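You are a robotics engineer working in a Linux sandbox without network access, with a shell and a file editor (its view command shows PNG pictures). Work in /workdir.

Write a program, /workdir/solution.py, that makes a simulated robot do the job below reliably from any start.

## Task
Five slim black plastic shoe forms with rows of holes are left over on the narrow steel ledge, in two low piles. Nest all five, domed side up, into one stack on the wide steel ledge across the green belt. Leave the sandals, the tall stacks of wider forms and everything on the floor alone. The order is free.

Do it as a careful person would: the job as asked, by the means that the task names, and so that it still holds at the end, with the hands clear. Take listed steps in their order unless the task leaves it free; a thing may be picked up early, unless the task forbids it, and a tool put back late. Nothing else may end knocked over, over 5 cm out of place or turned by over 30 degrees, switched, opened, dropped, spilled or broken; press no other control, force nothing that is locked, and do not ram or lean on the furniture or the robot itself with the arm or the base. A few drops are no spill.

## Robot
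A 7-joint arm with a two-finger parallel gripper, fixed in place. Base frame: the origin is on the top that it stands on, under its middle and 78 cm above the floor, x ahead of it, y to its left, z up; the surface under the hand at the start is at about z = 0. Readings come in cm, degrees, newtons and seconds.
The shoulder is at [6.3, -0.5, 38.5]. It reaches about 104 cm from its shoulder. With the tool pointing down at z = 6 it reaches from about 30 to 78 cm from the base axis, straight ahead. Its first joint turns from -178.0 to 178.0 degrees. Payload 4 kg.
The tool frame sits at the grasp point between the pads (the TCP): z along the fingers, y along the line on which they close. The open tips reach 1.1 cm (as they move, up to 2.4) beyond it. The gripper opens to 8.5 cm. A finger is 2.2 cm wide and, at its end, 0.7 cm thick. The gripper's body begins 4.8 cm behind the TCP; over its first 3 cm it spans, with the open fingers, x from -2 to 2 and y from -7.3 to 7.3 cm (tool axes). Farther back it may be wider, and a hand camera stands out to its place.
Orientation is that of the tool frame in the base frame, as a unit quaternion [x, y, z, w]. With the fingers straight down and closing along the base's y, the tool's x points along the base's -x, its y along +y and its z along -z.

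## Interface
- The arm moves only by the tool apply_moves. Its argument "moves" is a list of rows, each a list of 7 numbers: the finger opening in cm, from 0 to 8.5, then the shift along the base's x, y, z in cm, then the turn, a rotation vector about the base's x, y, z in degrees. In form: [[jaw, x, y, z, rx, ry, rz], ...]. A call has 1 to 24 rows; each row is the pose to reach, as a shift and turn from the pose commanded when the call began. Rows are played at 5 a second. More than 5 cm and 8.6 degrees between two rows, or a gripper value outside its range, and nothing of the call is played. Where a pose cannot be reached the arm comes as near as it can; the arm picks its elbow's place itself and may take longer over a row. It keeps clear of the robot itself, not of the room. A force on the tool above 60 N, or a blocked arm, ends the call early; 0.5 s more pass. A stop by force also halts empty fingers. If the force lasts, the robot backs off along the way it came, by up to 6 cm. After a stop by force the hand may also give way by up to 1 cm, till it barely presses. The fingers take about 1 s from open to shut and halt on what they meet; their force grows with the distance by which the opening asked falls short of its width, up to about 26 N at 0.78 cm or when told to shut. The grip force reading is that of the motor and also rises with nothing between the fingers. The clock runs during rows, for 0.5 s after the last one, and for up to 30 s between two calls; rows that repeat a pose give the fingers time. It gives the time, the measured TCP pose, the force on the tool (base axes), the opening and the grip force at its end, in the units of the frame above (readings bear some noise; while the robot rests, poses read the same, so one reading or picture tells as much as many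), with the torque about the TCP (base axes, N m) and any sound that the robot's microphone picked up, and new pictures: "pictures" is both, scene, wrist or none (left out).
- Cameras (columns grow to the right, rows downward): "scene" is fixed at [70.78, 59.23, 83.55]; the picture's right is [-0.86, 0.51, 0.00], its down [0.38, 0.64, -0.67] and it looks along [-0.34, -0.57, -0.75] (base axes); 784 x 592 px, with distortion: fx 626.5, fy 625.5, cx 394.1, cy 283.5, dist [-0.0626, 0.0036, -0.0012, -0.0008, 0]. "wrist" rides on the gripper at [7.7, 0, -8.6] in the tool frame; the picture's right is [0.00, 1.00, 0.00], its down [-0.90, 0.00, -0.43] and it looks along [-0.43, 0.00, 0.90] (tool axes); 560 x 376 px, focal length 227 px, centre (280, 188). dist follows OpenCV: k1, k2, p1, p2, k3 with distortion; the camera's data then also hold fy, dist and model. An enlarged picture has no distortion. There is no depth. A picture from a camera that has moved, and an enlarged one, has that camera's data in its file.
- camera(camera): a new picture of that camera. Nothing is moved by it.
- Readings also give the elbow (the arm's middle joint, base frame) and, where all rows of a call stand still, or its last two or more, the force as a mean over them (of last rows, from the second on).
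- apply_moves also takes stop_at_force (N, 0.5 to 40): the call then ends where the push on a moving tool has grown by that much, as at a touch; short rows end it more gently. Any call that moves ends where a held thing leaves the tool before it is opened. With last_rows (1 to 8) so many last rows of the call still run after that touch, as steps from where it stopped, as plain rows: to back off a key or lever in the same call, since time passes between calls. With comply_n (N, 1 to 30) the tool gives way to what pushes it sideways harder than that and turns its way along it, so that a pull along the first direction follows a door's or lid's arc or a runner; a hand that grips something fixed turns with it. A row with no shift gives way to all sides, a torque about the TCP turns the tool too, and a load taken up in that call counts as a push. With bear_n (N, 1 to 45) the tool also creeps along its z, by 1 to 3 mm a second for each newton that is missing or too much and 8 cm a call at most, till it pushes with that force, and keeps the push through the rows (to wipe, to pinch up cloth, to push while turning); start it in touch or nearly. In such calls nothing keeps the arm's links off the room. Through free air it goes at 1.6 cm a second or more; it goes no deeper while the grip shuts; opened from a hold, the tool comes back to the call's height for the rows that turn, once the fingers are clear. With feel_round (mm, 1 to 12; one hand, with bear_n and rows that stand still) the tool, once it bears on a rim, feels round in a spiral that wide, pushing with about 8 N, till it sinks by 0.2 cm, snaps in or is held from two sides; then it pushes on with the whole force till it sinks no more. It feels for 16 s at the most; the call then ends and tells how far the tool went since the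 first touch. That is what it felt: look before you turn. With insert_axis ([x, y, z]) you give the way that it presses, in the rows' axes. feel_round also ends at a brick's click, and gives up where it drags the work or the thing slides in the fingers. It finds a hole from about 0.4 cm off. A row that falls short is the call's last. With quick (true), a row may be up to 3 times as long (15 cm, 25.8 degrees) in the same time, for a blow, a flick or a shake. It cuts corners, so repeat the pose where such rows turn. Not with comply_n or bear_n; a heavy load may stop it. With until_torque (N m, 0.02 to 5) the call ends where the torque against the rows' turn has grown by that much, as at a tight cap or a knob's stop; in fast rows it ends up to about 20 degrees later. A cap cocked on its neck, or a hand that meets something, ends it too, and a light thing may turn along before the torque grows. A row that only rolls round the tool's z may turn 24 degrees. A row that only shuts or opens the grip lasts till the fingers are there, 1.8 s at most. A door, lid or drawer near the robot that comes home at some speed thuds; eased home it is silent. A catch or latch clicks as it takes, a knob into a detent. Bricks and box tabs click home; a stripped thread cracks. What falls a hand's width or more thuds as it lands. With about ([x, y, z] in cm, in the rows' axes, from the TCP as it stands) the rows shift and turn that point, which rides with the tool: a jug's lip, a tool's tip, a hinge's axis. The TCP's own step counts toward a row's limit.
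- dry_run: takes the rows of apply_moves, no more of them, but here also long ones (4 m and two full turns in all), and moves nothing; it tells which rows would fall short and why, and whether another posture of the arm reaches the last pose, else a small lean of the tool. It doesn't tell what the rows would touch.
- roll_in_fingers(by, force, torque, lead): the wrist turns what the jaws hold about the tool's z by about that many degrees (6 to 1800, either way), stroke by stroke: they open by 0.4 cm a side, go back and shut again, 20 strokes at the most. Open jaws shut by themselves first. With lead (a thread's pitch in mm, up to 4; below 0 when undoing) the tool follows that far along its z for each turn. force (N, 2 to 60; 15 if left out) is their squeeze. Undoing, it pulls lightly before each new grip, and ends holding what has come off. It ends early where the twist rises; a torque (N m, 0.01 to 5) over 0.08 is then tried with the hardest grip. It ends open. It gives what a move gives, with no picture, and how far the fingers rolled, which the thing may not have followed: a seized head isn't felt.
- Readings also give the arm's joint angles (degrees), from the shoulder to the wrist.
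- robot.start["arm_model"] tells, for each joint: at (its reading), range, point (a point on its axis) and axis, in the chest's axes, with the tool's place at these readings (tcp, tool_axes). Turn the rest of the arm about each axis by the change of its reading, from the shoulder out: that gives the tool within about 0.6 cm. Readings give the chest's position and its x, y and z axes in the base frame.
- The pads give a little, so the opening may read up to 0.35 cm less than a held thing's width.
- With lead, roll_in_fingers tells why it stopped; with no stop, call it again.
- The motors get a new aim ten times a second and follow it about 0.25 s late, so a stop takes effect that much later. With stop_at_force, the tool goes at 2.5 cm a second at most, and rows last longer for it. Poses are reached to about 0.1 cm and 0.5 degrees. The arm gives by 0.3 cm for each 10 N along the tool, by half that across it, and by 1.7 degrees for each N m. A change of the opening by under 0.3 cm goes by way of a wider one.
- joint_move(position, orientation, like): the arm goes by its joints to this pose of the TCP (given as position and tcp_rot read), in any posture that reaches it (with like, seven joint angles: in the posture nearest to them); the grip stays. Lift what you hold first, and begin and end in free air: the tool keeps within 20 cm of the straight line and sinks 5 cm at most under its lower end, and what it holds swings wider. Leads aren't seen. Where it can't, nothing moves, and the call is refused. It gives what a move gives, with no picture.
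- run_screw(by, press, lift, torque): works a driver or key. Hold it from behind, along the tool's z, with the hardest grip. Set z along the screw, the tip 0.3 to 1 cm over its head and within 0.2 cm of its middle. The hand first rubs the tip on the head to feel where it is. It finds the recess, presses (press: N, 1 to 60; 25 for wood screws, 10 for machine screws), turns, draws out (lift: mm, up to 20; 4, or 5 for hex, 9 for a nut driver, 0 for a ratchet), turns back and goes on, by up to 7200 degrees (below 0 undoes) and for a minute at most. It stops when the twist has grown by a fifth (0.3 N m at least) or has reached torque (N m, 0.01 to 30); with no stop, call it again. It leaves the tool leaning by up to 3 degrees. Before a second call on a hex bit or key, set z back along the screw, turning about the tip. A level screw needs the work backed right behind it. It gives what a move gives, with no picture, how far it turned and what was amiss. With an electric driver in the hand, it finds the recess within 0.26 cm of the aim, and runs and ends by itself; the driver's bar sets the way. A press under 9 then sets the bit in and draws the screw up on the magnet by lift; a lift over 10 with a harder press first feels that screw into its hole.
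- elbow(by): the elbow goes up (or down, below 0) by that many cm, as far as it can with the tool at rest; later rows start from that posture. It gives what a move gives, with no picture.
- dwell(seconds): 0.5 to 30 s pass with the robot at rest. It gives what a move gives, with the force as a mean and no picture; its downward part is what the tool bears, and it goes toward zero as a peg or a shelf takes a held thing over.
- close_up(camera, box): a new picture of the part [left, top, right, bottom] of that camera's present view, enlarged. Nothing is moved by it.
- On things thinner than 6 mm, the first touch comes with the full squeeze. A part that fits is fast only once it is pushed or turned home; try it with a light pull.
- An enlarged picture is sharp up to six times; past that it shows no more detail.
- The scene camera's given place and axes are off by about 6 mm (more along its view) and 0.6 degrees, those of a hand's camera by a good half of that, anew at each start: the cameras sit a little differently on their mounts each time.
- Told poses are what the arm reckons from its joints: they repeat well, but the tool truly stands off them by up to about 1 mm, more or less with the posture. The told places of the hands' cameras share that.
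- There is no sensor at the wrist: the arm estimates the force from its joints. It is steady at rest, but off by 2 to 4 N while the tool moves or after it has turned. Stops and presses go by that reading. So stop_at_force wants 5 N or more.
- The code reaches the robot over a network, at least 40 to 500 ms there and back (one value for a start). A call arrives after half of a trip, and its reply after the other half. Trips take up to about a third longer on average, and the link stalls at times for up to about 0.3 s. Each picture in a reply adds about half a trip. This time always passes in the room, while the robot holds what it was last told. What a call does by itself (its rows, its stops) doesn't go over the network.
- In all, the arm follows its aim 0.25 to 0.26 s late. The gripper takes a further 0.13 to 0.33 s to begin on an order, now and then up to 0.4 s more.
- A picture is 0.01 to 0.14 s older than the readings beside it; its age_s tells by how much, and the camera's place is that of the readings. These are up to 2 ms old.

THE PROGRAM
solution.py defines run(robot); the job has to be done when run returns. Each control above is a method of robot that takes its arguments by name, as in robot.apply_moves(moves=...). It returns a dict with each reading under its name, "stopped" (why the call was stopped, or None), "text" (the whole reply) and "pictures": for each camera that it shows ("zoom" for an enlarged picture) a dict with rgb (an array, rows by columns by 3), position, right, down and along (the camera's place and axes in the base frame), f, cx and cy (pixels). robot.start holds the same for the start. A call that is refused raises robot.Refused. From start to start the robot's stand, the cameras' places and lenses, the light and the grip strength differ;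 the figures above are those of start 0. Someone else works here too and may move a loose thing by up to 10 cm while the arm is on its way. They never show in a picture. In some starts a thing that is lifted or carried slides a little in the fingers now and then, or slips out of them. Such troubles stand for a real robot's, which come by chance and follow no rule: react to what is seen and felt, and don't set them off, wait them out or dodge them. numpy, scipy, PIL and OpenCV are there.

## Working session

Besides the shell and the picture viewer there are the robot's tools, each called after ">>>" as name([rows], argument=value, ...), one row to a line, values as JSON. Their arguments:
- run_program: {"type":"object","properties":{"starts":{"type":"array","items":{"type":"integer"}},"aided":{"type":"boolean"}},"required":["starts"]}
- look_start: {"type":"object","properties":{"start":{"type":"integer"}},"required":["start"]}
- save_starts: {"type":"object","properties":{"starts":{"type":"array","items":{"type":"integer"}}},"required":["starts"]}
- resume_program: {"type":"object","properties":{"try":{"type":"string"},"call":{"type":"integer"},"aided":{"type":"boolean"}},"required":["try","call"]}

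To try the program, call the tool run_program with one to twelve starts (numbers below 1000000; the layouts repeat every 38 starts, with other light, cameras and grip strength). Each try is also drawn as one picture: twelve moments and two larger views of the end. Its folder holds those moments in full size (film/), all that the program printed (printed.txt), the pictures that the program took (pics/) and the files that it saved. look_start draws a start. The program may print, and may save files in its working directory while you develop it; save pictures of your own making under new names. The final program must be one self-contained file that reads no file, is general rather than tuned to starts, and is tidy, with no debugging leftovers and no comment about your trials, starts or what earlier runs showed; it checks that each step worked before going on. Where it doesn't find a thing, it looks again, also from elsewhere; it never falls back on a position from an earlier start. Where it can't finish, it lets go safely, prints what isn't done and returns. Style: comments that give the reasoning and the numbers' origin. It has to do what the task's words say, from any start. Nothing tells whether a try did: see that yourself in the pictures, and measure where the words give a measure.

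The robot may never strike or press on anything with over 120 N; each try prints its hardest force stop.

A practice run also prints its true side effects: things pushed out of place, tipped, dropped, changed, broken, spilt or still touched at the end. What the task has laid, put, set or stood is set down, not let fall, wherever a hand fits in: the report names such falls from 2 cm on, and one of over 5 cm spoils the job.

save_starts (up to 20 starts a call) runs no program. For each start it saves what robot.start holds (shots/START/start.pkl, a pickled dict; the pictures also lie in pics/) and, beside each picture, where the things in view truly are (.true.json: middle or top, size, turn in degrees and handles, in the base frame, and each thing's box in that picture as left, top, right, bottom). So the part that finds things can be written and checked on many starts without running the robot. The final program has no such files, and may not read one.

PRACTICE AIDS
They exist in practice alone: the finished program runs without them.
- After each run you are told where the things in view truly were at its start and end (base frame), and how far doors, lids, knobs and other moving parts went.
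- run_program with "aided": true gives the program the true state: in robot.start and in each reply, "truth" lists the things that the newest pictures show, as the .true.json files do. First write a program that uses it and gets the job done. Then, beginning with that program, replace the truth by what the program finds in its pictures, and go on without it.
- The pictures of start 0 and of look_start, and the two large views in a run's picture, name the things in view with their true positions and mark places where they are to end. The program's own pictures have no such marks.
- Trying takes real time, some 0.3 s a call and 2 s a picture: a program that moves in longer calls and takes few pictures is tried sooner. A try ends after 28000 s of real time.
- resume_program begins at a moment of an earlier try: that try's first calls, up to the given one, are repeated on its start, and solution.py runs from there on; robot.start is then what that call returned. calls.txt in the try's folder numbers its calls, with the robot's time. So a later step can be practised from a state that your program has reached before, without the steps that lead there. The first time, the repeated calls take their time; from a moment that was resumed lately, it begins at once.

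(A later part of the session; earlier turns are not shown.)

```bash
cd /workdir; cat dev/parts/p3.py dev/parts/p4.py
```

```text
# ---------------------------------------------------------------- the bench

AXIS = np.array([6.0, 0.0])         # the arm's first joint, under its shoulder
# The map has cells of 1 cm and covers all that the arm reaches; its axes are x and y.
CELLS = np.stack(np.meshgrid(np.arange(-105.0, 116), np.arange(-110.0, 111), [0.0], indexing="ij"), axis=-1)[:, :, 0]
RADIUS = np.linalg.norm(CELLS[..., :2] - AXIS, axis=-1)
# The hand keeps to this sector: farther round, posts rise from the bench that the map doesn't hold.
FRONT = CELLS[..., 0] - AXIS[0] > RADIUS * np.cos(np.radians(65))
SANDAL_HEIGHT, TALL_HEIGHT = 7.6, 16.0      # measured, the second on the tall stacks of wider forms
BLUE = 0.5                  # a sandal's blue tint is 0.7 and more, that of steel and belt under 0.3
LOAD_RADIUS = 7.5           # a held form with the fingers round it, from the form's middle
OPEN_RADIUS = 8.5           # the same with open fingers
HAND_RADIUS = 13.0          # the same with the camera, which passes over sandals but not over tall things
AHEAD = 15.5                # a form this far ahead of the stack leaves room for the open hand
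PUSH = 6.0                  # half a form's length: enough to get it off another one
LOW = 2.5                   # a carried form's clearance: enough for it to slide and tip a little in the grip


class Unfinished(Exception):
    """The job can't go on; the message says why."""


def cell_of(place):
    index = np.round(np.asarray(place)[..., :2] - CELLS[0, 0, :2]).astype(int).clip(0, len(CELLS) - 1)
    return index[..., 0], index[..., 1]


def azimuth(place):
    """A place's bearing from the arm's axis."""
    return bearing(np.asarray(place)[:2] - AXIS)


def distance_to(mask):
    return ndimage.distance_transform_edt(~mask) if mask.any() else np.full(mask.shape, np.inf)


def footprint(pile):
    """The cells that a pile covers."""
    mask = np.zeros(RADIUS.shape, np.uint8)
    cv2.fillConvexPoly(mask, cv2.convexHull(np.stack(cell_of(pile.points())[::-1], axis=1).astype(np.int32)), 1)
    return mask > 0


def from_above(view, points, slant=1.3):
    """A view's log colours at points of the bench's top, and which of them it shows, within
    a circle of slant times the camera's height."""
    pixels, _ = view.project(points)
    colours = np.log(cv2.GaussianBlur(view.rgb.astype(np.float32), (0, 0), 1.0) + 8)
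    steep = np.linalg.norm((points - view.origin)[..., :2], axis=-1) < slant * view.origin[2]
    return sample(colours, pixels), view.shows(pixels) & steep


def tint(colours, channel):
    """By how much one channel of log colours stands out over the other two."""
    return 1.5 * (colours[..., channel] - colours.mean(axis=-1))


def line_direction(views):
    """The bearing across the bench: the one along which its long straight edges pile up best."""
    places, slopes = [], []
    for view in views:
        colours, shown = from_above(view, CELLS)
        slope = np.stack(np.gradient(colours.mean(axis=-1)), axis=-1)
        size = np.linalg.norm(slope, axis=-1)
        # An edge changes the brightness by over 4 % a cm; the sandals' stripes don't count.
        edge = ndimage.binary_erosion(shown) & (size > 0.04) & (distance_to(tint(colours, 2) > BLUE) > 3)
        places.append(CELLS[edge][:, :2])
        slopes.append(slope[edge] / size[edge, None])
    places, slopes = np.concatenate(places), np.concatenate(slopes)
    return max(np.arange(0, 180, 0.25), key=lambda angle: np.sum(np.bincount(
        (places @ unit(angle) + 200).astype(int), (slopes @ unit(angle)) ** 3) ** 2))


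class Bench:
    """Where the belt and the ledges run, and what stands on them."""

    def __init__(self, views):
        angle = line_direction(views)
        ruler = np.arange(-110, 110, 0.5)
        across, along = np.r_[unit(angle), 0], np.r_[unit(angle + 90), 0]
        strips = [from_above(view, ruler[::2, None, None] * along + ruler[:, None] * across) for view in views]
        colours, shown = (np.concatenate(part) for part in zip(*strips))
        hidden = ~shown | (tint(colours, 2) > BLUE)
        colours = np.ma.array(colours, mask=np.repeat(hidden[..., None], 3, axis=-1))

        def step(image, gap):
            """The median change over each line along the bench; 0 where under 40 cm of it are seen."""
            change = np.roll(image, -gap, axis=1) - np.roll(image, gap, axis=1)
            return np.ma.median(change, axis=0).filled(0) * (change.count(axis=0) > 40)

        # The belt is the band at which it gets greener and, 15 to 60 cm on, less green again.
        greener = step(tint(colours, 1), 2)
        width = ruler - ruler[:, None]
        score = np.sqrt(greener.clip(0)[:, None] * (-greener).clip(0)) * (width > 15) * (width < 60)
        if score.max() < 0.01:
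            raise Unfinished("the green belt isn't seen")
        belt = ruler[list(np.unravel_index(np.argmax(score), score.shape))]
        # Each ledge ends at the strongest line that runs 10 to 45 cm beside the belt.
        line = abs(step(colours.mean(axis=-1), 1)) + 3 * abs(step(tint(colours, 1), 1))
        ends = [ruler[np.argmax(line * (out > 10) * (out < 45))] for out in (belt[0] - ruler, ruler - belt[1])]
        narrow, wide = sorted([(ends[0], belt[0]), (belt[1], ends[1])], key=lambda band: band[1] - band[0])
        position = CELLS @ across
        # For each cell, how far it lies inside each band; below 0 is outside.
        self.narrow, self.wide, self.belt, self.top = (
            np.minimum(position - low, high - position) for low, high in (narrow, wide, belt, ends))
        # Forms can lie anywhere on the top that is in reach, but the arm's own black stand isn't one.
        self.ground = FRONT & (self.top > -2) & (RADIUS > 25) & (RADIUS < 98)
        # Cells with sandals, with tall things and with pale things, and those that some view has shown.
        self.sandals, self.tall, self.busy, self.seen = np.zeros((4,) + RADIUS.shape, bool)

    def update(self, views, piles, slant=1.3):
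        """Map the things on the bench anew where these views show it. A thing hides the ground
        behind it, so a cell is taken only if it looks so in all views that show it."""
        taken = np.ones((3,) + RADIUS.shape, bool)
        covered = np.zeros(RADIUS.shape, bool)
        for view in views:
            colours, shown = from_above(view, CELLS, slant)
            steel = shown & (self.top > 1) & (self.belt < -1)
            if not steel.any():
                continue
            colours = colours - np.median(colours[steel], axis=0)       # against the light and its colour cast
            sandal = ndimage.binary_fill_holes(ndimage.binary_closing(tint(colours, 2) > BLUE, iterations=2))
            sandal = ndimage.binary_propagation(ndimage.binary_opening(sandal), mask=sandal)    # less blue glints
            other = steel & (distance_to(sandal) > 2) & ~view.covered_by(piles, view.project(CELLS)[0], 2)
            # Whatever else is on the steel counts as tall if it has about a third of its brightness
            # or less, or one channel 1.6 times as bright as another.
            dark, coloured = colours.max(axis=-1) < -1.0, np.ptp(colours, axis=-1) > 0.5
            tall = ndimage.binary_closing(other & (dark | coloured), iterations=2)
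            # Bare steel is smooth. Many edges close together are a pale thing, such as a control box.
            edges = abs(ndimage.laplace(colours.mean(axis=-1))) > 0.15
            edges &= ndimage.binary_erosion(other, iterations=2)
            busy = ndimage.uniform_filter(edges.astype(float), 7) > 0.2
            taken &= np.array([sandal, ndimage.binary_opening(tall), busy]) | ~shown
            covered |= shown
        for layer, new in zip((self.sandals, self.tall, self.busy), taken):
            layer[covered] = (new & (self.top > -2))[covered]
        self.seen |= covered

    def travel_costs(self, piles):
        """For a form's middle at each cell: what a cm of way costs, as cm of free way, and the
        height to keep. That is 1 to 1.5 cm over a thing, for the form may sag in the grip."""
        cost = np.ones(RADIUS.shape)
        height = np.full(RADIUS.shape, LOW)
        things = [(self.sandals, SANDAL_HEIGHT + 1.5)]
        things += [(footprint(pile), pile.points()[:, 2].max() + 1.0) for pile in piles]
        for mask, over in things:
            room = distance_to(mask) - LOAD_RADIUS
            # A form that slips over a thing tumbles, the worse the higher, so even a long way round
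            # is the better one. Where there is room, the way keeps 5 cm more.
            cost += 6 * over * (room < 0) + 3 * (1 - room / 5).clip(0, 1) ** 2
            height = np.maximum(height, over * (room < 0))
        # Tall and unknown things can't be passed over at all.
        room = distance_to(self.tall | self.busy | (~self.seen & (self.top > 0))) - HAND_RADIUS
        cost += (3 * (1 - room).clip(0)) ** 1.5
        # Keep a form's length off the bench's rim: the floor is out of reach.
        cost += 4 * (8 - self.top).clip(0, 15) + 0.5 * (12 - self.top).clip(0, 4)
        # The tool points straight down from 30 to 78 cm; beyond that it leans ever more.
        cost += 20 * (31 - RADIUS).clip(0) + 0.15 * (RADIUS - 76).clip(0) + 20 * (RADIUS - 92).clip(0)
        return cost, height

    def ways_from(self, start, piles):
        """For each cell: the cost of the cheapest way there, the cell before it, and the height to keep."""
        cost, height = self.travel_costs(piles)
        index = np.arange(cost.size).reshape(cost.shape)
        inner = index[2:-2, 2:-2].ravel()
        hops = [(0, 1), (1, 0), (1, 1), (1, -1), (1, 2), (2, 1), (1, -2), (2, -1)]
        ends = [inner + a * cost.shape[1] + b for a, b in hops]
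        weights = [np.hypot(*hop) * (cost.flat[inner] + cost.flat[end]) / 2 for hop, end in zip(hops, ends)]
        graph = sparse.csr_matrix((np.concatenate(weights), (np.tile(inner, len(hops)), np.concatenate(ends))),
                                  shape=(cost.size, cost.size))
        total, before = dijkstra(graph, directed=False, indices=index[cell_of(start)], return_predecessors=True)
        return total.reshape(cost.shape), before, height

    def route(self, start, goal, piles):
        """The cheapest way for a held form, in steps of 1 cm: x, y, and the height of its lowest point."""
        _, before, height = self.ways_from(start, piles)
        chain = [np.ravel_multi_index(cell_of(goal), height.shape)]
        while before[chain[-1]] >= 0:
            chain.append(before[chain[-1]])
        way = np.array([start[:2], *CELLS.reshape(-1, 3)[chain[-2:0:-1], :2], goal[:2]])
        run = np.r_[0, np.cumsum(np.linalg.norm(np.diff(way, axis=0), axis=1))]
        steps = np.linspace(0, run[-1], int(run[-1]) + 2)
        way = np.stack([np.interp(steps, run, column) for column in way.T], axis=1)
        way[1:-1] = ndimage.gaussian_filter1d(way, 1.5, axis=0, mode="nearest")[1:-1]
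        # The height changes by 1.5 cm a step at most, and always outside the thing that asks for it.
        return np.c_[way, (height[cell_of(way)] - 1.5 * abs(steps - steps[:, None])).max(axis=1)]

    def room(self, piles):
        """For each cell, the distance to the nearest thing. Tall ones count as 2.5 cm wider, for the camera."""
        low = np.any([self.sandals] + [footprint(pile) for pile in piles], axis=0)
        return np.minimum(distance_to(low), distance_to(self.tall) - 2.5)

    def way_out(self, pile, others):
        """The direction in which a push brings a pile to the most room: against no other thing,
        off the bench's rim, into easy reach, and not up the step from the belt to a ledge."""
        ways = np.array([np.r_[unit(angle), 0] for angle in range(0, 360, 15)])
        room, here, ends = self.room(others), cell_of(pile.middle), cell_of(pile.middle + PUSH * ways)
        rams = (room[cell_of(pile.points() + PUSH * ways[:, None])] < 1.5).mean(axis=1)     # a share of its shell
        climbs = (self.belt[here] > -4) & (self.belt[ends] < min(self.belt[here], 5))
        merit = room[ends].clip(0, OPEN_RADIUS + 1) - 50 * rams + 2 * self.top[ends].clip(max=7) - 3 * climbs
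        # From 34 to 70 cm out, the hand takes a form with any heading.
        return ways[np.argmax(merit - (34 - RADIUS[ends]).clip(0) - (RADIUS[ends] - 70).clip(0))]

    def bare_place(self, start, piles, for_stack=False):
        """A bare place with a short way to it. One for the stack lies in the middle of the wide
        ledge, in easy reach, and has room for a second form on the arm's side of it."""
        total = self.ways_from(start, piles)[0]
        room = np.minimum(self.room(piles), distance_to(self.busy | ~self.seen))
        # The whole form is on the bench, and not across the step at the belt's edge.
        good = FRONT & (self.top > 7) & (abs(self.belt) > 5) & (RADIUS > 34) & (RADIUS < 80)
        good &= room > OPEN_RADIUS + 1
        if for_stack:
            ahead = CELLS[..., :2] - AHEAD * (CELLS[..., :2] - AXIS) / RADIUS.clip(1)[..., None]
            # From 47 to 60 cm out the hand points straight down both at the stack and ahead of it.
            good &= (self.wide > 8) & (RADIUS > 47) & (RADIUS < 60)
            good &= self.room([])[cell_of(ahead)] > OPEN_RADIUS + 1
            total = total - 4 * self.wide - 4 * room.clip(0, 20)
        if not good.any():
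            raise Unfinished("no bare place to set a form down is in reach")
        place = CELLS[np.unravel_index(np.argmin(np.where(good, total, np.inf)), total.shape)]
        return Pile.standing(place, azimuth(place) + 180)

    def turning_place(self, start, piles):
        """A bare place and a heading for turning a form over. The hand leans out low beyond both
        its ends, with the wrist about 25 cm off; at the toe's end it can't lean away from the arm."""
        room = np.minimum(self.room(piles), distance_to(self.busy | (~self.seen & (self.top > 0))))
        total = self.ways_from(start, piles)[0] - 4 * room.clip(0, 15) - 4 * self.top.clip(0, 15)
        for_wrist = (FRONT | (self.top < 0)) & (CELLS[..., 0] > AXIS[0]) & (RADIUS > 30) & (RADIUS < 69)
        for_wrist &= distance_to(self.tall) > HAND_RADIUS
        options = []
        for heading in range(0, 360, 15):
            # Places along the heading: three that the low hand sweeps, and the wrist's two.
            *low, rear, toe = (cell_of(CELLS[..., :2] + ahead * unit(heading)) for ahead in (-9, 2, 13, -24, 28))
            good = (self.top > 8) & (RADIUS > 34) & (RADIUS < 75) & (RADIUS[toe] < RADIUS[rear] + 15)
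            good &= np.all([room[cell] > OPEN_RADIUS for cell in low], axis=0) & for_wrist[rear] & for_wrist[toe]
            cost = np.where(good, total, np.inf)
            options.append((cost.min(), heading, CELLS.reshape(-1, 3)[np.argmin(cost)]))
        cost, heading, place = min(options)
        if np.isinf(cost):
            raise Unfinished("there is no room to turn a form over")
        return Pile.standing(place, heading)

    def suits_stack(self, pile):
        """Whether more forms can be nested on a pile where it stands: wholly on the wide ledge,
        with its toe toward the arm, and with reach and room for the hand ahead of it."""
        cell, ahead = cell_of(pile.place), cell_of(pile.place + AHEAD * pile.axes[:, 1])
        return (pile.stands and self.wide[cell] > 6 and RADIUS[cell] < 70 and 29 < RADIUS[ahead] < 70
                and self.top[ahead] > 5 and self.room([])[ahead] > LOAD_RADIUS
                and abs(wrap(pile.heading - azimuth(pile.place))) > 110)


def dark_spots(view, region):
    """Places in a region of the map where the view shows something dark of a form's size."""
    colours, shown = from_above(view, CELLS + 2 * UP)
    # Closing with a square wider than a form gives the ground's brightness, be it steel or belt.
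    value = ndimage.median_filter(np.where(shown, colours.max(axis=-1), 9), 3)
    darkness = (ndimage.grey_closing(value, 13) - value).clip(0, 0.6) * shown * (tint(colours, 2) < BLUE)
    darkness = ndimage.gaussian_filter(darkness, 2.2)       # over about a form's width
    return CELLS[(darkness == ndimage.maximum_filter(darkness, 7)) & (darkness > 0.12) & region & shown]


def find_piles(views, region, known):
    """All standing piles with their middle in a region of the map, besides the known ones. These
    are guesses from single views, so a little less is asked of them; two are at least 5 cm apart."""
    found = list(known)
    for view in views:
        for spot in dark_spots(view, region):
            if all(apart(spot, other.place) > 4 for other in found):
                pile = find_standing(view, spot, 5, 2, UNCOUNTED)
                if (support(pile) > 0.75 and pile.count <= FORMS + 1 and region[cell_of(pile.place)]
                        and all(apart(pile.place, other.place) > 5 for other in found)):
                    found.append(pile)
    return found[len(known):]


# ---------------------------------------------------------------- the arm

SHOULDER = np.r_[AXIS, 38.5]
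WRIST = 30.95               # from the wrist's centre to the TCP, by the arm's model
REACH = 72.0                # from the shoulder to the wrist's centre, with the elbow still a little bent
OVERHEAD = SHOULDER + 42 * UP       # the elbow's place with the upper arm upright
FOREARM = 31.4              # from the elbow to the wrist's centre
CAMERA = np.array([7.7, 0, -8.6])       # the hand camera's place in the tool frame
CAMERA_TILT = 25.5          # it looks toward the fingers by this much
HIGH = 24.0                 # the empty hand travels at this height, well over the tall stacks (16 cm)
OPEN = 8.5
# The grip is at its full force 0.8 cm short of a thing's width. Shutting no farther than this
# keeps the tips from coming down on the dome of a form that has just slipped out.
SQUEEZE = 2.4
TOUCH = 6.0                 # the force reading errs by up to 4 N while the arm moves


def hand(heading, lean=(0, 0)):
    """Tool axes with the camera looking toward heading, and the fingers down but for a lean
    (a level vector, as long as its angle)."""
    return rotation([lean[1], -lean[0], 0]) @ rotation(heading * UP) @ np.diag([-1.0, 1, -1])


def heading_and_lean(axes):
    """The reverse of hand()."""
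    fingers = axes[:, 2]
    lean = np.degrees(np.arccos(np.clip(-fingers[2], -1, 1))) * unit(bearing(fingers))
    return bearing(-(rotation([-lean[1], lean[0], 0]) @ axes)[:, 0]), lean


def in_reach(place, axes):
    """Whether the arm takes a pose with ease. Too near is bad as well: where the upper arm passes
    upright, the first joint spins to its stop. 6 cm more than the forearm keep it 8 degrees off."""
    wrist = place - WRIST * axes[:, 2]
    return np.linalg.norm(wrist - SHOULDER) <= REACH and np.linalg.norm(wrist - OVERHEAD) > FOREARM + 6


def leaned(pivot, place, axes):
    """A tool pose, leaned outward or inward about a pivot as far as the arm's reach asks for."""
    for angle in sorted(np.arange(-30, 60, 0.5), key=abs):
        turn = rotation(angle * np.r_[unit(azimuth(pivot) - 90), 0])
        pose = pivot + turn @ (place - pivot), turn @ axes
        if in_reach(*pose):
            return pose
    raise Unfinished("a place is out of the arm's reach")


def clear_of(mask, height, place, axes):
    """Whether the open hand and its camera keep, at a pose, over a cell away from mapped things of that height."""
    housing = CAMERA + tool_box((2.5,), (-2.5, 2.5), (1,))      # its outer, lower edge
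    points = place + np.concatenate(OPEN_HAND + [housing]) @ axes.T
    return (distance_to(mask)[cell_of(points[points[:, 2] < height])] > 1).all()


class Arm:
    """Moves to poses in the base frame; a pose is the TCP's place and the tool's axes."""

    def __init__(self, robot):
        self.robot, self.jaw = robot, OPEN
        self.take(robot.start)

    def take(self, reply):
        self.reply, self.width = reply, reply["gripper_width"]
        self.place = np.array(reply["position"], float)
        self.axes = Rotation.from_quat(reply["tcp_rot"]).as_matrix()

    def call(self, control, **arguments):
        try:
            self.take(getattr(self.robot, control)(**arguments))
        except self.robot.Refused as reason:
            raise Unfinished(f"the robot refused a move ({reason})") from None

    @property
    def holding(self):
        """Whether something keeps the fingers apart; empty ones reach their aim within 0.1 cm."""
        return self.width > self.jaw + 0.2 and "left the tool" not in (self.reply["stopped"] or "")

    def move(self, poses, step=4.0, picture=False, **options):
        """Go through the poses on straight lines, in rows within the limits of 5 cm and 8.6 degrees.
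        Tells whether it got there, with all it held."""
        rows, (place, axes) = [], (self.place, self.axes)
        for next_place, next_axes in poses:
            shift, turn = next_place - place, rotation_vector(next_axes @ axes.T)
            count = int(max(1, np.ceil(np.linalg.norm(shift) / step), np.ceil(np.linalg.norm(turn) / 7.5)))
            rows += [(place + shift * t, rotation(turn * t) @ axes) for t in np.arange(1, count + 1) / count]
            place, axes = next_place, next_axes
        if picture:
            rows.append(rows[-1])       # the arm lags, and a picture is older than its readings
        was_holding = self.holding
        while rows:
            # 22 rows turn by under 180 degrees, so their rotation vectors don't flip.
            part, rows = rows[:22], rows[22:]
            moves = [[self.jaw, *(place - self.place), *rotation_vector(axes @ self.axes.T)] for place, axes in part]
            if picture and not rows:
                options["pictures"] = "wrist"
            self.call("apply_moves", moves=np.round(moves, 3).tolist(), **options)
            short = np.linalg.norm(self.place - part[-1][0]) > 0.9      # more than the arm's lag and give
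            if short or self.reply["stopped"] or (was_holding and not self.holding):
                return False
        return True

    def rise(self, height):
        return self.move([(self.place + height * UP, self.axes)])

    def feel(self, place, step=0.3):
        """Go slowly toward a place, up to the first touch. Tells whether there was one."""
        return not self.move([(place, self.axes)], step, stop_at_force=TOUCH)

    def fingers(self, jaw):
        self.jaw = jaw
        self.call("apply_moves", moves=[[jaw, 0, 0, 0, 0, 0, 0]] * 3)       # the gripper starts late

    def wrist_turn(self, place, axes):
        """By how much the heading has to change, the way round that spares the last joint its
        end stop. That joint reads about 180 + heading - azimuth."""
        swing = wrap(azimuth(place - WRIST * axes[:, 2]) - azimuth(self.place - WRIST * self.axes[:, 2]))
        joint = self.reply["joint angles"][6]
        turn = heading_and_lean(axes)[0] - heading_and_lean(self.axes)[0]
        return wrap(joint + turn - swing) - joint + swing

    def travel(self, place, axes, picture=False):
        """Take the empty hand to a pose: up, round the arm's axis above all things, and down."""
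        turn = self.wrist_turn(place, axes)
        poses = []
        if apart(place, self.place) > 7 or abs(turn) > 15:      # a small correction goes the straight way
            (heading, lean), end_lean = heading_and_lean(self.axes), heading_and_lean(axes)[1]
            first, last = (np.array([apart(p, AXIS), azimuth(p), max(p[2], HIGH)]) for p in (self.place, place))
            length = np.linalg.norm((last - first) * [1, np.radians(max(first[0], last[0])), 1])
            for t in np.linspace(0, 1, int(max(length / 3.7, np.hypot(turn, apart(lean, end_lean)) / 7)) + 2):
                radius, angle, z = first + (last - first) * t
                point = np.r_[AXIS + radius * unit(angle), z]
                poses.append(leaned(point, point, hand(heading + turn * t, lean + (end_lean - lean) * t)))
        if not self.move(poses + [(place, axes)], picture=picture):
            raise Unfinished("the arm didn't get where it was sent")

    def raise_elbow(self):
        """The elbow drifts sideways over many moves; up high it is clear of everything."""
        out = unit(azimuth(self.place - WRIST * self.axes[:, 2]) + 90)
        if abs((np.array(self.reply["elbow"][:2]) - AXIS) @ out) > 12:
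            self.call("elbow", by=15)
```

```bash
cd /workdir; cat dev/parts/p5.py
```

```text
# ---------------------------------------------------------------- the job

# The grip, in the form's frame: at its widest part, with the finger tips just under its rim.
# Lower forms stay behind then, and the pads press on the rim, not on the sloping wall.
GRIP = np.array([0, -1.8, 1.3])
RIM_WIDTH = 7.4             # at the grip
TOE = 7.8                   # from the grip to the tip of the toe
BACK_HEIGHT = 3.75          # of the rim at the grip, when a form lies on its back
TIP_GROWTH = 0.35           # gripping tips reach this much farther than open ones
ASTRIDE = 2.5               # at this opening the finger tips sit on both sides of a dome's ridge
PINCH = 2.3                 # this far under the ridge, a finger still fits between two forms that touch
STAND_OFF = 9.5             # this far back from a grip, the open tips are higher than a sandal
# To turn a form over, the hand leans first with the camera under it, which leaves that 2 cm
# over the bench, and then the other way. That is 105 degrees; the form's tipping point is at 96.
LEANS = 45, -60
# The azimuths of a first look over the bench, and those of a second one from between them.
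SWEEPS = np.linspace(50, -50, 5), np.linspace(-37.5, 37.5, 4)
PATIENCE = 6                # tries at one place: two each of gripping, pinching and pushing


def finger_tips(opening):
    """The tips' inner corners in the tool frame; they reach 1.1 cm when open and 2.4 cm when shut."""
    return np.array(tool_box((-1.1, 1.1), (-opening / 2, opening / 2), (2.4 - 1.3 * (opening / OPEN) ** 2,)))


def grip_pose(pile):
    """The tool pose that takes a pile's top form by its rim: the fingers close across it, and come
    from as nearly above as the arm's reach allows. None if that would be over 35 degrees off, or
    if the form leans by over 20 degrees, where the hand's wide side would meet the bench."""
    if pile.axes[2, 2] < np.cos(np.radians(20)):
        return None
    place = pile.place + pile.axes @ (GRIP + pile.rise * UP)
    choices = pile.axes @ hand(90) @ rotation(np.arange(-55, 56)[:, None] * [0, 1, 0])
    for axes in sorted(choices[choices[:, 2, 2] < -np.cos(np.radians(35))], key=lambda axes: axes[2, 2]):
        # No tip goes under the bench's top.
        raised = place - UP * min((place + finger_tips(RIM_WIDTH) @ axes.T)[:, 2].min(), 0)
        if in_reach(raised, axes) and in_reach(raised - STAND_OFF * axes[:, 2], axes):
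            return raised, axes
    return None


def pinch_pose(pile):
    """The tool pose that pinches whatever side of a pile's top form is up, and the form's width there."""
    x = np.linspace(-RIM_WIDTH / 2, RIM_WIDTH / 2, 75)
    section = np.c_[x, np.full_like(x, GRIP[1]), dome_height(x, GRIP[1]) + pile.rise] @ pile.axes.T + pile.place
    axes = leaned(section.mean(axis=0), section.mean(axis=0), hand(pile.heading))[1]
    points = section @ axes     # the cross-section at the grip, in the tool's axes
    depth = points[:, 2].min() + PINCH
    left, *_, right = sorted(points[points[:, 2] < depth], key=lambda point: point[1])
    width = right[1] - left[1]
    return axes @ np.r_[(left + right)[:2] / 2, depth - finger_tips(width)[0, 2]], axes, width


def dome_pose(pile):
    """The tool pose with the finger tips on the middle of a pile's dome."""
    top = np.r_[pile.middle[:2], pile.points()[:, 2].max() - 1.1]       # by SECTIONS, the rear is that much higher
    return leaned(top, top + finger_tips(ASTRIDE)[0, 2] * UP, hand(pile.heading))


def pose_with(held, form):
    """The tool pose that puts a held form (given in the tool frame) at a pose."""
    axes = form.axes @ held.axes.T
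    return form.place - axes @ held.place, axes


class Job:
    """What is known of the bench and the forms, and the steps that get the forms nested."""

    def __init__(self, robot):
        self.arm = Arm(robot)
        self.mount, self.calibrated = np.zeros(6), False
        self.piles = []         # all forms that are known and not in the hand
        self.bench = None
        self.counted = None     # the pile that was last counted by touch
        self.tries = []         # where the hand has tried in vain since it last delivered a form
        self.doubts = 0         # how often in a row a picture spoke against nesting

    # ------------------------------------------------------------ what is where

    def swap(self, old, new):
        self.piles = self.besides(old) + ([new] if new else [])
        return new

    def besides(self, pile):
        return [other for other in self.piles if other is not pile]

    @property
    def stack(self):
        """The pile that the others are nested on, if there is one yet."""
        return max(filter(self.bench.suits_stack, self.piles), default=None,
                   key=lambda pile: (pile.count, self.bench.wide[cell_of(pile.place)]))

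    @property
    def done(self):
        return (len(self.piles) == 1 and not self.missing
                and self.bench.wide[cell_of(self.piles[0].points())].min() > 0)

    @property
    def missing(self):
        return FORMS - sum(pile.count for pile in self.piles)

    @property
    def tidy(self):
        return all(pile.stands for pile in self.piles)

    @property
    def rim_held(self):
        # A form that has slid down is held by its narrower dome; the pads give by up to 0.35 cm.
        return self.arm.holding and self.arm.width > RIM_WIDTH - 0.5

    @property
    def mishap(self):
        """Why a carried form didn't arrive, as far as the fingers tell."""
        if not self.arm.holding:
            return "A form slipped out of the fingers."
        return "A form was held up or out of line." if self.rim_held else "A form slid in the fingers."

    def tries_at(self, pile):
        return sum(apart(pile.middle, place) < 4 for place in self.tries)       # a push that works goes farther

    def grippable(self, pile):
        """Whether the open hand reaches a pile's rim and fits round it."""
        pose = grip_pose(pile)
        if pose is None:
            return False
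        for other in self.besides(pile):
            # The room that the fingers of OPEN_HAND sweep on their way down, with about 0.3 cm to spare.
            x, y, z = ((other.points() - pose[0]) @ pose[1]).T
            if ((abs(x) < 2) & (z < 1.4) & (abs(y) > 4) & (abs(y) < np.interp(z, [-2.5, 1.1], [7.5, 5.5]))).any():
                return False
        return clear_of(self.bench.sandals, SANDAL_HEIGHT, *pose) and clear_of(self.bench.tall, TALL_HEIGHT, *pose)

    def pinchable(self, pile):
        """In a pinch the hand stays above sandals and other forms, but its two fingers have to be
        about level: at 15 degrees one is 1.5 cm higher, which leaves it 0.8 cm of the wall."""
        place, axes, _ = pinch_pose(pile)
        return (abs(axes[2, 1]) < np.sin(np.radians(15)) and axes[2, 2] < -np.cos(np.radians(35))
                and clear_of(self.bench.tall, TALL_HEIGHT, place, axes))

    def in_hand(self, held):
        return Pile(self.arm.place + self.arm.axes @ held.place, self.arm.axes @ held.axes)

    # ------------------------------------------------------------ looking

    def look(self, place, axes):
        self.arm.travel(place, axes, picture=True)
        return View(self.arm.reply, self.mount)

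    def look_at(self, target, distance, side=180, slant=10):
        """Look at a place with the camera that far from it and slanting by that much, toward
        the bearing that is side degrees round from the outward one."""
        target = np.r_[target[:2], 2.0]     # half a form's height
        heading = azimuth(target) + side
        axes = hand(heading, (slant - CAMERA_TILT) * unit(heading))
        sight = np.r_[np.sin(np.radians(slant)) * unit(heading), -np.cos(np.radians(slant))]
        place, axes = leaned(target, target - distance * sight - axes @ CAMERA, axes)
        place[2] = max(place[2], HIGH - 2)
        return self.look(*leaned(place, place, axes))

    def look_round(self, target):
        """Three views of a place: slanting from its right, from above, and slanting from its left."""
        return [self.look_at(target, 32, side, slant) for side, slant in ((90, 40), (180, 10), (270, 40))]

    def sweep(self, azimuths):
        """Views from 48 cm up, in turn from nearer and from farther out; together they cover the
        arm's reach. The hand leans outward, so that the camera looks about straight down."""
        return [self.look(np.r_[AXIS + radius * unit(angle), 48], hand(angle + 180, lean * unit(angle)))
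                for angle, (radius, lean) in zip(azimuths, cycle([(50, 15), (66, 25)]))]

    def survey(self):
        """Map the bench and find the two piles, from more places if the first views don't show both."""
        side = np.sign(azimuth(self.arm.place)) or 1        # begin where the hand is
        views, found = [], []
        for azimuths in SWEEPS:
            if len(found) < 2:
                views += self.sweep(side * azimuths)
                with suppress(Unfinished):      # a belt that isn't seen yet may show in the second sweep
                    self.bench = Bench(views)
                    found = find_piles(views, self.bench.ground & (self.bench.narrow > -3), [])
        # The second round is for what was unclear before the camera was calibrated.
        for pile in found * 2:
            if not (self.tidy and any(apart(pile.place, other.place) < 5 for other in self.piles)):
                self.sort_out(pile.place)
        if not self.piles:
            raise Unfinished("no slim form is seen on a narrow ledge beside a green belt")
        for view in views:
            view.set_mount(self.mount)
        self.bench.update(views, self.piles)

    def calibrate(self, views, pile):
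        """One pile seen from three sides tells how the camera sits on its mount."""
        mount = np.zeros(6)
        pile = count_by_sight(views, fit(views, count_by_sight(views, pile), UNCOUNTED, mount=mount))
        pile = fit(views, pile, STANDING, mount=mount, reach=0.6)
        # All three views have to agree, or the pile was hidden or moved between them.
        if support(pile, views=3) > NEAT:
            self.mount, self.calibrated = mount, True
        for view in views:
            view.set_mount(self.mount)

    def sort_out(self, place):
        """Find out anew what lies round a place. The views show 18 cm round it well, so piles
        within 14 cm are forgotten: they are found again even if they were shoved a little."""
        views = self.look_round(place)
        old = [pile for pile in self.piles if apart(pile.place, place) < 14]
        self.piles = [pile for pile in self.piles if pile not in old]
        region = (np.linalg.norm(CELLS[..., :2] - place[:2], axis=-1) < 18) & self.bench.ground
        # The newest picture comes first, in case something was moved meanwhile.
        guesses = find_piles(views[::-1], region, self.piles) + old
        for guess in guesses:
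            if not self.calibrated:
                self.calibrate(views, guess)
            pile = count_by_sight(views, Pile.standing(guess.middle, guess.heading))
            if support(pile) > NEAT and all(apart(pile.place, other.place) > 5 for other in self.piles):
                self.piles.append(pile)
        # Forms that are still missing may be where a guess didn't hold up, or at the nearest dark spots.
        spots = [guess.middle * [1, 1, 0] for guess in guesses
                 if all(apart(guess.place, pile.place) > 2 for pile in self.piles)]
        for spot in spots + sorted(dark_spots(views[1], region), key=lambda spot: apart(spot, place))[:4]:
            if self.missing > 0:
                self.piles += explain(views, spot, self.piles)

    def account_for_all(self):
        """Count the piles by touch. While forms are missing then, look over the bench from two sets
        of places, and at last closely at each dark thing within 30 cm of where the hand was at work."""
        last, spots = self.arm.place, []
        for pile in list(self.piles):
            if pile in self.piles and not self.count_by_touch(pile):
                self.sort_out(pile.place)
        open_ground = self.bench.ground & (distance_to(self.bench.sandals) > 1) & (distance_to(self.bench.busy) > 2)
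        for azimuths in SWEEPS:
            if self.missing > 0:
                views = self.sweep(azimuths)
                spots += [spot for view in views for spot in dark_spots(view, open_ground) if apart(spot, last) < 30]
                for pile in find_piles(views, self.bench.ground, self.piles):
                    self.sort_out(pile.place)
        tried = []
        for spot in sorted(spots, key=lambda spot: apart(spot, last)):
            if self.missing > 0 and all(apart(spot, other) > 10 for other in tried):
                tried.append(spot)
                self.sort_out(spot)

    def close_look(self, pile, freedom):
        """Look at a pile from just over it, till it is where the hand expects it.
        Returns it as seen, or None if it isn't there."""
        others = self.besides(pile)
        for _ in range(4):
            place, axes = dome_pose(pile)
            view = self.look(place - 5 * axes[:, 2], axes)
            seen = fit([view], pile, STANDING, others)
            if support(seen) < SURE:
                seen = find_standing(view, pile.place, 12, pile.count, freedom)     # things get moved by 10 cm
                if support(seen) < SURE or any(apart(seen.place, other.place) < 5 for other in others):
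                    return None
            # From right above, a wrong count doesn't shift the fit; 0.7 cm off is still near enough for that.
            if self.swap(pile, seen).offset_from(pile) < 0.7:
                return seen
            pile = seen
        return None

    # ------------------------------------------------------------ handling

    def touch(self, pile):
        """Rest the finger tips astride a pile's dome. Returns the pile with the rise that their
        height tells, or None if they meet nothing."""
        arm = self.arm
        place, axes = dome_pose(pile)
        arm.fingers(ASTRIDE)
        # From over the highest pile there can be, down to 0.4 cm over the bench.
        arm.move([(place + (FORMS * PITCH - pile.rise) * UP, axes)])
        if not arm.feel(place - ((place + finger_tips(ASTRIDE) @ axes.T)[:, 2].min() - 0.4) * UP):
            return None
        x, y, z = ((arm.place + finger_tips(ASTRIDE) @ arm.axes.T - pile.place) @ pile.axes).T
        return Pile(pile.place, pile.axes, (z - dome_height(x, y)).min())

    def lift_off(self):
        """Draw the hand back by a form's height, and only then open it wide."""
        arm = self.arm
        arm.move([(arm.place - 5 * arm.axes[:, 2], arm.axes)])
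        arm.fingers(OPEN)

    def count_by_touch(self, pile):
        """A pile's height tells its count more surely than any picture. Returns it counted and
        seen once more, or None."""
        pile = self.close_look(pile, UNCOUNTED)
< truncated lines 286-289 >
...h(pile)
        self.lift_off()
        if felt is None or felt.count > FORMS:
            return None
        self.counted = self.close_look(self.swap(pile, pile.with_count(felt.count)), STANDING)
        return self.counted

    def push(self, pile):
        """Push a pile toward free room with shut fingers, which takes the least room and reach."""
        arm, points = self.arm, pile.points()
        way = self.bench.way_out(pile, self.besides(pile))
        # The tips go in low, their half width behind the first wall in their way. A form on its back
        # has no rear wall, and leaves room inside: there they push on the far wall if they can.
        height = max(pile.middle[2] - 1, 0.7)
        along, aside = np.array([way, np.cross(UP, way)]) @ (points - pile.middle).T
        inside = pile.on_back and way @ pile.axes[:, 1] > -0.3
        met = (abs(aside) < 1.6) & (points[:, 2] > height) & (along > (1.3 if inside else -np.inf))
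        wall = along[met].min(initial=SECTIONS[0][0])
        tips = [np.r_[pile.middle[:2], height] + run * way for run in (wall - 1.3, wall + PUSH)]
        for side in (180, 135, 225, 90, 270):       # shut fingers push with any side
            axes = hand(azimuth(pile.middle) + side)
            first, last = (leaned(tip, tip + finger_tips(0)[0, 2] * UP, axes) for tip in tips)
            if all(clear_of(self.bench.tall, TALL_HEIGHT, *pose) for pose in (first, last)):
                break
        else:
            raise Unfinished("a form lies too near a tall stack")
        arm.travel(first[0] + STAND_OFF * UP, first[1])
        arm.fingers(0)
        if arm.feel(first[0], step=0.5):
            arm.rise(0.3)       # the arm gives by 0.3 cm for each 10 N
        # A form slides with far less than 15 N; more means that it is stuck.
        arm.move([(last[0] + arm.place - first[0], last[1])], step=0.7, stop_at_force=15)
        arm.rise(4)
        self.lift_off()
        self.sort_out(pile.middle + PUSH / 2 * way)

    def taken_from(self, pile, form):
        """Note that a pile's top form is in the fingers, which centre it. Returns its pose in the tool frame."""
        self.swap(pile, pile.with_count(pile.count - 1) if pile.count > 1 else None)
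        return Pile((form.place - self.arm.place) @ self.arm.axes * [1, 0, 1], self.arm.axes.T @ form.axes)

    def pinch(self, pile):
        """Pinch a pile's top form. It may turn in the fingers, so this returns the pose of an
        upright form that hangs as low, or None."""
        arm = self.arm
        place, axes, width = pinch_pose(pile)
        arm.travel(place - STAND_OFF * axes[:, 2], axes)
        arm.fingers(min(width + 1.3, OPEN))     # as much play as the gap to a touching form leaves
        if arm.feel(place, step=0.5):
            if np.linalg.norm(arm.place - place) > PINCH - 0.8:     # the dome's top 0.8 cm are too flat to hold
                return None
            arm.rise(TIP_GROWTH)
        arm.fingers(max(width - SQUEEZE, 0))
        if not arm.holding:
            return None
        lowest = pile.points()[len(SHELL):, 2].min()
        return self.taken_from(pile, Pile.standing(pile.middle, pile.heading).shifted(lowest * UP))

    def pick(self, pile):
        """Grip a pile's top form by its rim. Returns its pose in the tool frame, or None."""
        arm = self.arm
        place, axes = grip_pose(pile)
        arm.travel(place - STAND_OFF * axes[:, 2], axes)
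        # Beside a form that lies askew the tips may come to rest on the one below, and grip it higher up.
        slack = 0.5 if pile.stands else 1.6
        if arm.feel(place, step=0.5):
            if np.linalg.norm(arm.place - place) > slack:
                return None
            arm.rise(TIP_GROWTH)
        elif pile.count == 1 and pile.stands:
            arm.feel(place - 1.4 * UP, step=0.15)       # feel for the ground: the belt lies lower than the ledges
            arm.rise(TIP_GROWTH)
        arm.fingers(RIM_WIDTH - SQUEEZE)
        if not -slack < arm.width - RIM_WIDTH < 0.4:
            return None
        return self.taken_from(pile, pile.shifted(pile.rise * pile.axes[:, 2]))

    def carry(self, held, goal):
        """Carry the held form to over a goal. On the way its toe points at the arm, so that it
        can be gripped again wherever it may come to lie."""
        arm, start = self.arm, self.in_hand(held)
        way = self.bench.route(start.place, goal.place, self.piles)
        # How far the toe points away from the arm at first and at last; the last joint tells which way round.
        first = arm.reply["joint angles"][6]
        first += wrap(start.heading - azimuth(start.place) - 180 - first)
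        last = wrap(goal.heading - azimuth(goal.place) - 180)
        run = np.linspace(0, 1, len(way))
        turning = min(25 / len(way), 0.5)       # each of the two turns takes 25 cm of the way
        sides = first * (1 - run / turning).clip(0) + last * (1 - (1 - run) / turning).clip(0)
        # Straight up first, then along the way with the form's lowest point at the way's height.
        poses = [(arm.place + UP * max(way[0, 2] - start.points()[:, 2].min(), 0), arm.axes)]
        for k in [*range(2, len(way) - 1, 2), len(way) - 1]:
            form = Pile.standing(way[k], azimuth(way[k]) + 180 + sides[k]).shifted(way[k, 2] * UP)
            place, axes = leaned(form.place, *pose_with(held, form))
            lowest = (place + held.points() @ axes.T)[:, 2].min()
            poses.append((place + UP * (way[k, 2] - lowest), axes))
        return arm.move(poses, step=3)

    def turn_over(self, goal):
        """Turn a form that the hand has just set down on its back. Grip it anew from behind, swing it
        over its toe, and lay it down on its rim: with the toe on the bench it pivots between the pads."""
        arm, ahead = self.arm, goal.axes[:, 1]

        def leaning(angle, grip):
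            # The rim lies near the tips, so that the form's rear passes the gripper's body.
            axes = hand(goal.heading, angle * ahead[:2])
            return grip - 0.5 * axes[:, 2], axes

        grip = np.r_[arm.place[:2], BACK_HEIGHT]
        arm.fingers(OPEN)
        if not arm.move([leaning(LEANS[0], grip)], stop_at_force=2 * TOUCH):
            return
        arm.fingers(RIM_WIDTH - SQUEEZE)
        grip = grip * [1, 1, 0] + (TOE + 1.5) * UP      # the toe swings through under the grip
        if not (self.rim_held and arm.move([leaning(lean, grip) for lean in LEANS])):
            return
        arm.raise_elbow()
        if self.lower():
            # The grip circles round the toe, down to 2 cm, which the hand's body still allows.
            grip = arm.place + 0.5 * arm.axes[:, 2]
            toe = grip * [1, 1, 0] - np.sqrt(max(TOE ** 2 - grip[2] ** 2, 0)) * ahead
            arc = [toe + np.sqrt(TOE ** 2 - z ** 2) * ahead + z * UP for z in np.linspace(min(grip[2], TOE), 2, 10)]
            arm.move([leaning(LEANS[1], point) for point in arc], stop_at_force=20)

    def lined_up(self, held, stack):
        """Whether the last picture shows the held form and the stack's toe where they should be:
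        the sloping walls make up for errors of under 1 cm. Of the stack, only a short arc is in sight."""
        view, expected = View(self.arm.reply, self.mount), self.in_hand(held)
        form = fit([view], expected, HELD, [stack], reach=1.0)
        seen = fit([view], stack, HELD * (STANDING > 0), [expected], reach=1.0)
        fine = (support(form) > 0.7 and form.offset_from(expected) < 0.9
                and support(seen, least=14) > 0.7 and apart(seen.place, stack.place) < 0.8)
        # If two fresh grips don't help, it is the picture that is poor; the result is checked anyway.
        self.doubts = 0 if fine else self.doubts + 1
        return fine or self.doubts > 2

    def nest(self, held, stack):
        """Bring the held form over the stack from its toe, open rear first: that way it passes
        2 cm over its seat and needn't be lifted over the dome. Tells whether it bears on the stack."""
        arm = self.arm

        def over(ahead, height=2):
            return pose_with(held, stack.shifted(stack.axes @ [0, ahead, stack.rise + PITCH + height]))

        # 10 cm ahead the two rims don't overlap yet, and the camera sees both.
        if self.rim_held and arm.move([over(AHEAD), over(10)], step=2, picture=True):
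            if self.rim_held and self.lined_up(held, stack):
                # Just past the middle, the inside of its toe guides it down and closes up the play.
                if arm.move([over(-0.3)], step=2):
                    arm.feel(over(-0.3, 0)[0])
                return arm.holding
            arm.move([over(AHEAD)], step=2)
        return False

    def lower(self):
        """Lower the held form till it bears on something. Tells whether it is still held."""
        self.arm.feel(self.arm.place * [1, 1, 0])
        return self.arm.holding

    def let_go(self):
        """Set down whatever is still held, and clear the hand without sweeping anything aside."""
        arm = self.arm
        if arm.holding:
            self.lower()
        arm.fingers(min(arm.width + 1.5, OPEN))     # no wider than it takes to come free
        self.lift_off()

    def set_aside(self, pile):
        """Take a form that can't be gripped by its rim to a bare place, and there turn it over if need be."""
        held = self.pinch(pile)
        if held:
            on_back = pile.on_back and self.rim_held
            choose = self.bench.turning_place if on_back else self.bench.bare_place
            goal = choose(self.arm.place, self.piles)
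            if not (self.carry(held, goal) and self.lower()):
                print(self.mishap)
            elif on_back:
                self.turn_over(goal)
        self.let_go()
        self.sort_out(self.arm.place)

    def deliver(self, held, goal, stack):
        """Set the held form down on the stack or, without one, at the goal, and see what came of it."""
        arm = self.arm
        if self.carry(held, goal) and (self.nest(held, stack) if stack else self.lower()):
            arm.fingers(OPEN)
            self.lift_off()
            grown = self.swap(stack, stack.with_count(stack.count + 1) if stack else goal)
            seen = self.count_by_touch(grown)
            if seen and support(seen) > NEAT and seen.count == grown.count and self.calibrated:
                self.tries = []
                return
            print("The stack needs a second look.")
        else:
            print(self.mishap)
            self.let_go()
        self.sort_out(arm.place)

    def move_one(self, pile, goal, stack):
        """Take a pile's top form to the goal or, failing that, bring it to where the next try can."""
        # Things may have been moved: see the place where the way crosses the belt, and the pile's.
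        way = self.bench.route(pile.place, goal.place, self.besides(pile))
        crossing = way[np.argmax(self.bench.belt[cell_of(way)])]
        views = [self.look_at(place, 45, slant=0) for place in (crossing, pile.place)]
        self.arm.raise_elbow()
        before, tries = pile, self.tries_at(pile)
        self.tries.append(pile.middle)
        if pile.stands and tries < 2:
            pile = self.count_by_touch(pile)
            if pile is None:
                return self.sort_out(before.place)
        self.bench.update(views, self.piles + [before], slant=0.6)      # single views, so only their steep part
        # Where the rim can't be gripped, pinching and pushing take turns.
        if tries >= 2 or not self.grippable(pile):
            print("A form can't be gripped as it lies, and is moved aside first.")
            return self.set_aside(pile) if tries % 2 == 0 and self.pinchable(pile) else self.push(pile)
        held = self.pick(pile)
        if held is None:
            print("A grip missed.")
            self.let_go()
            return self.sort_out(pile.place)
        self.tries.pop()
        # While something lies in front of the stack, the form waits nearby.
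        if self.bench.room(self.piles)[cell_of(goal.place)] < LOAD_RADIUS:
            goal, stack = self.bench.bare_place(self.arm.place, self.piles + [goal]), None
        self.deliver(held, goal, stack)

    def next_move(self, loose):
        """Which loose pile to take from, where to carry the form, and the stack that it goes on from there."""
        stack = self.stack
        if stack:
            goal = Pile(stack.place + AHEAD * stack.axes[:, 1], stack.axes)
        else:
            piles = [pile for pile in self.piles if pile.count > 1]     # a single form may be just where it belongs
            goal = self.bench.bare_place(loose[0].place, piles, for_stack=True)
        total = self.bench.ways_from(goal.place, self.piles)[0]
        # What lies askew may cover a pile, so it comes first. What is hemmed in, or has resisted four
        # tries, waits till its neighbours are gone. Of the rest the nearest goes first, which clears the way.
        return min(loose, key=lambda pile: (self.tries_at(pile) // 4, pile.stands, not self.grippable(pile),
                                            total[cell_of(pile.place)])), goal, stack

    def work(self):
        """Move forms till all are nested, or till no try is left."""
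        self.survey()
        unfound = 0
        for _ in range(12 * FORMS):     # a form takes one round, and a mishap two or three more
            unsure = self.missing not in (0, unfound) or (self.done and self.piles[0] is not self.counted)
            # A form that lies askew hides what is under it, so it is cleared away before any count.
            if unsure and self.tidy:
                self.account_for_all()
                unfound = self.missing
            loose = [pile for pile in self.besides(self.stack) if self.tries_at(pile) < PATIENCE]
            if self.done or not loose:
                return
            pile, goal, stack = self.next_move(loose)
            try:
                self.move_one(pile, goal, stack)
            except Unfinished as reason:
                print("A step was broken off:", reason)
                self.tries.append(pile.middle)
                self.let_go()

    def report(self):
        if self.done:
            return f"Done: all {FORMS} forms are nested on the wide ledge."
        stack = self.stack if self.piles else None
        places = [pile.middle[:2].round().tolist() for pile in self.besides(stack)]
        return (f"Not done: {stack.count if stack else 0} of {FORMS} forms are nested on the wide ledge, "
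                f"{max(self.missing, 0)} can't be found, and others are left at: {places or 'none'}.")


def run(robot):
    job = Job(robot)
    try:
        job.work()
    except Exception as reason:     # whatever went wrong, the hand has to let go and get clear
        print("Stopped:", reason)
    with suppress(Unfinished):
        job.let_go()
    print(job.report())
```

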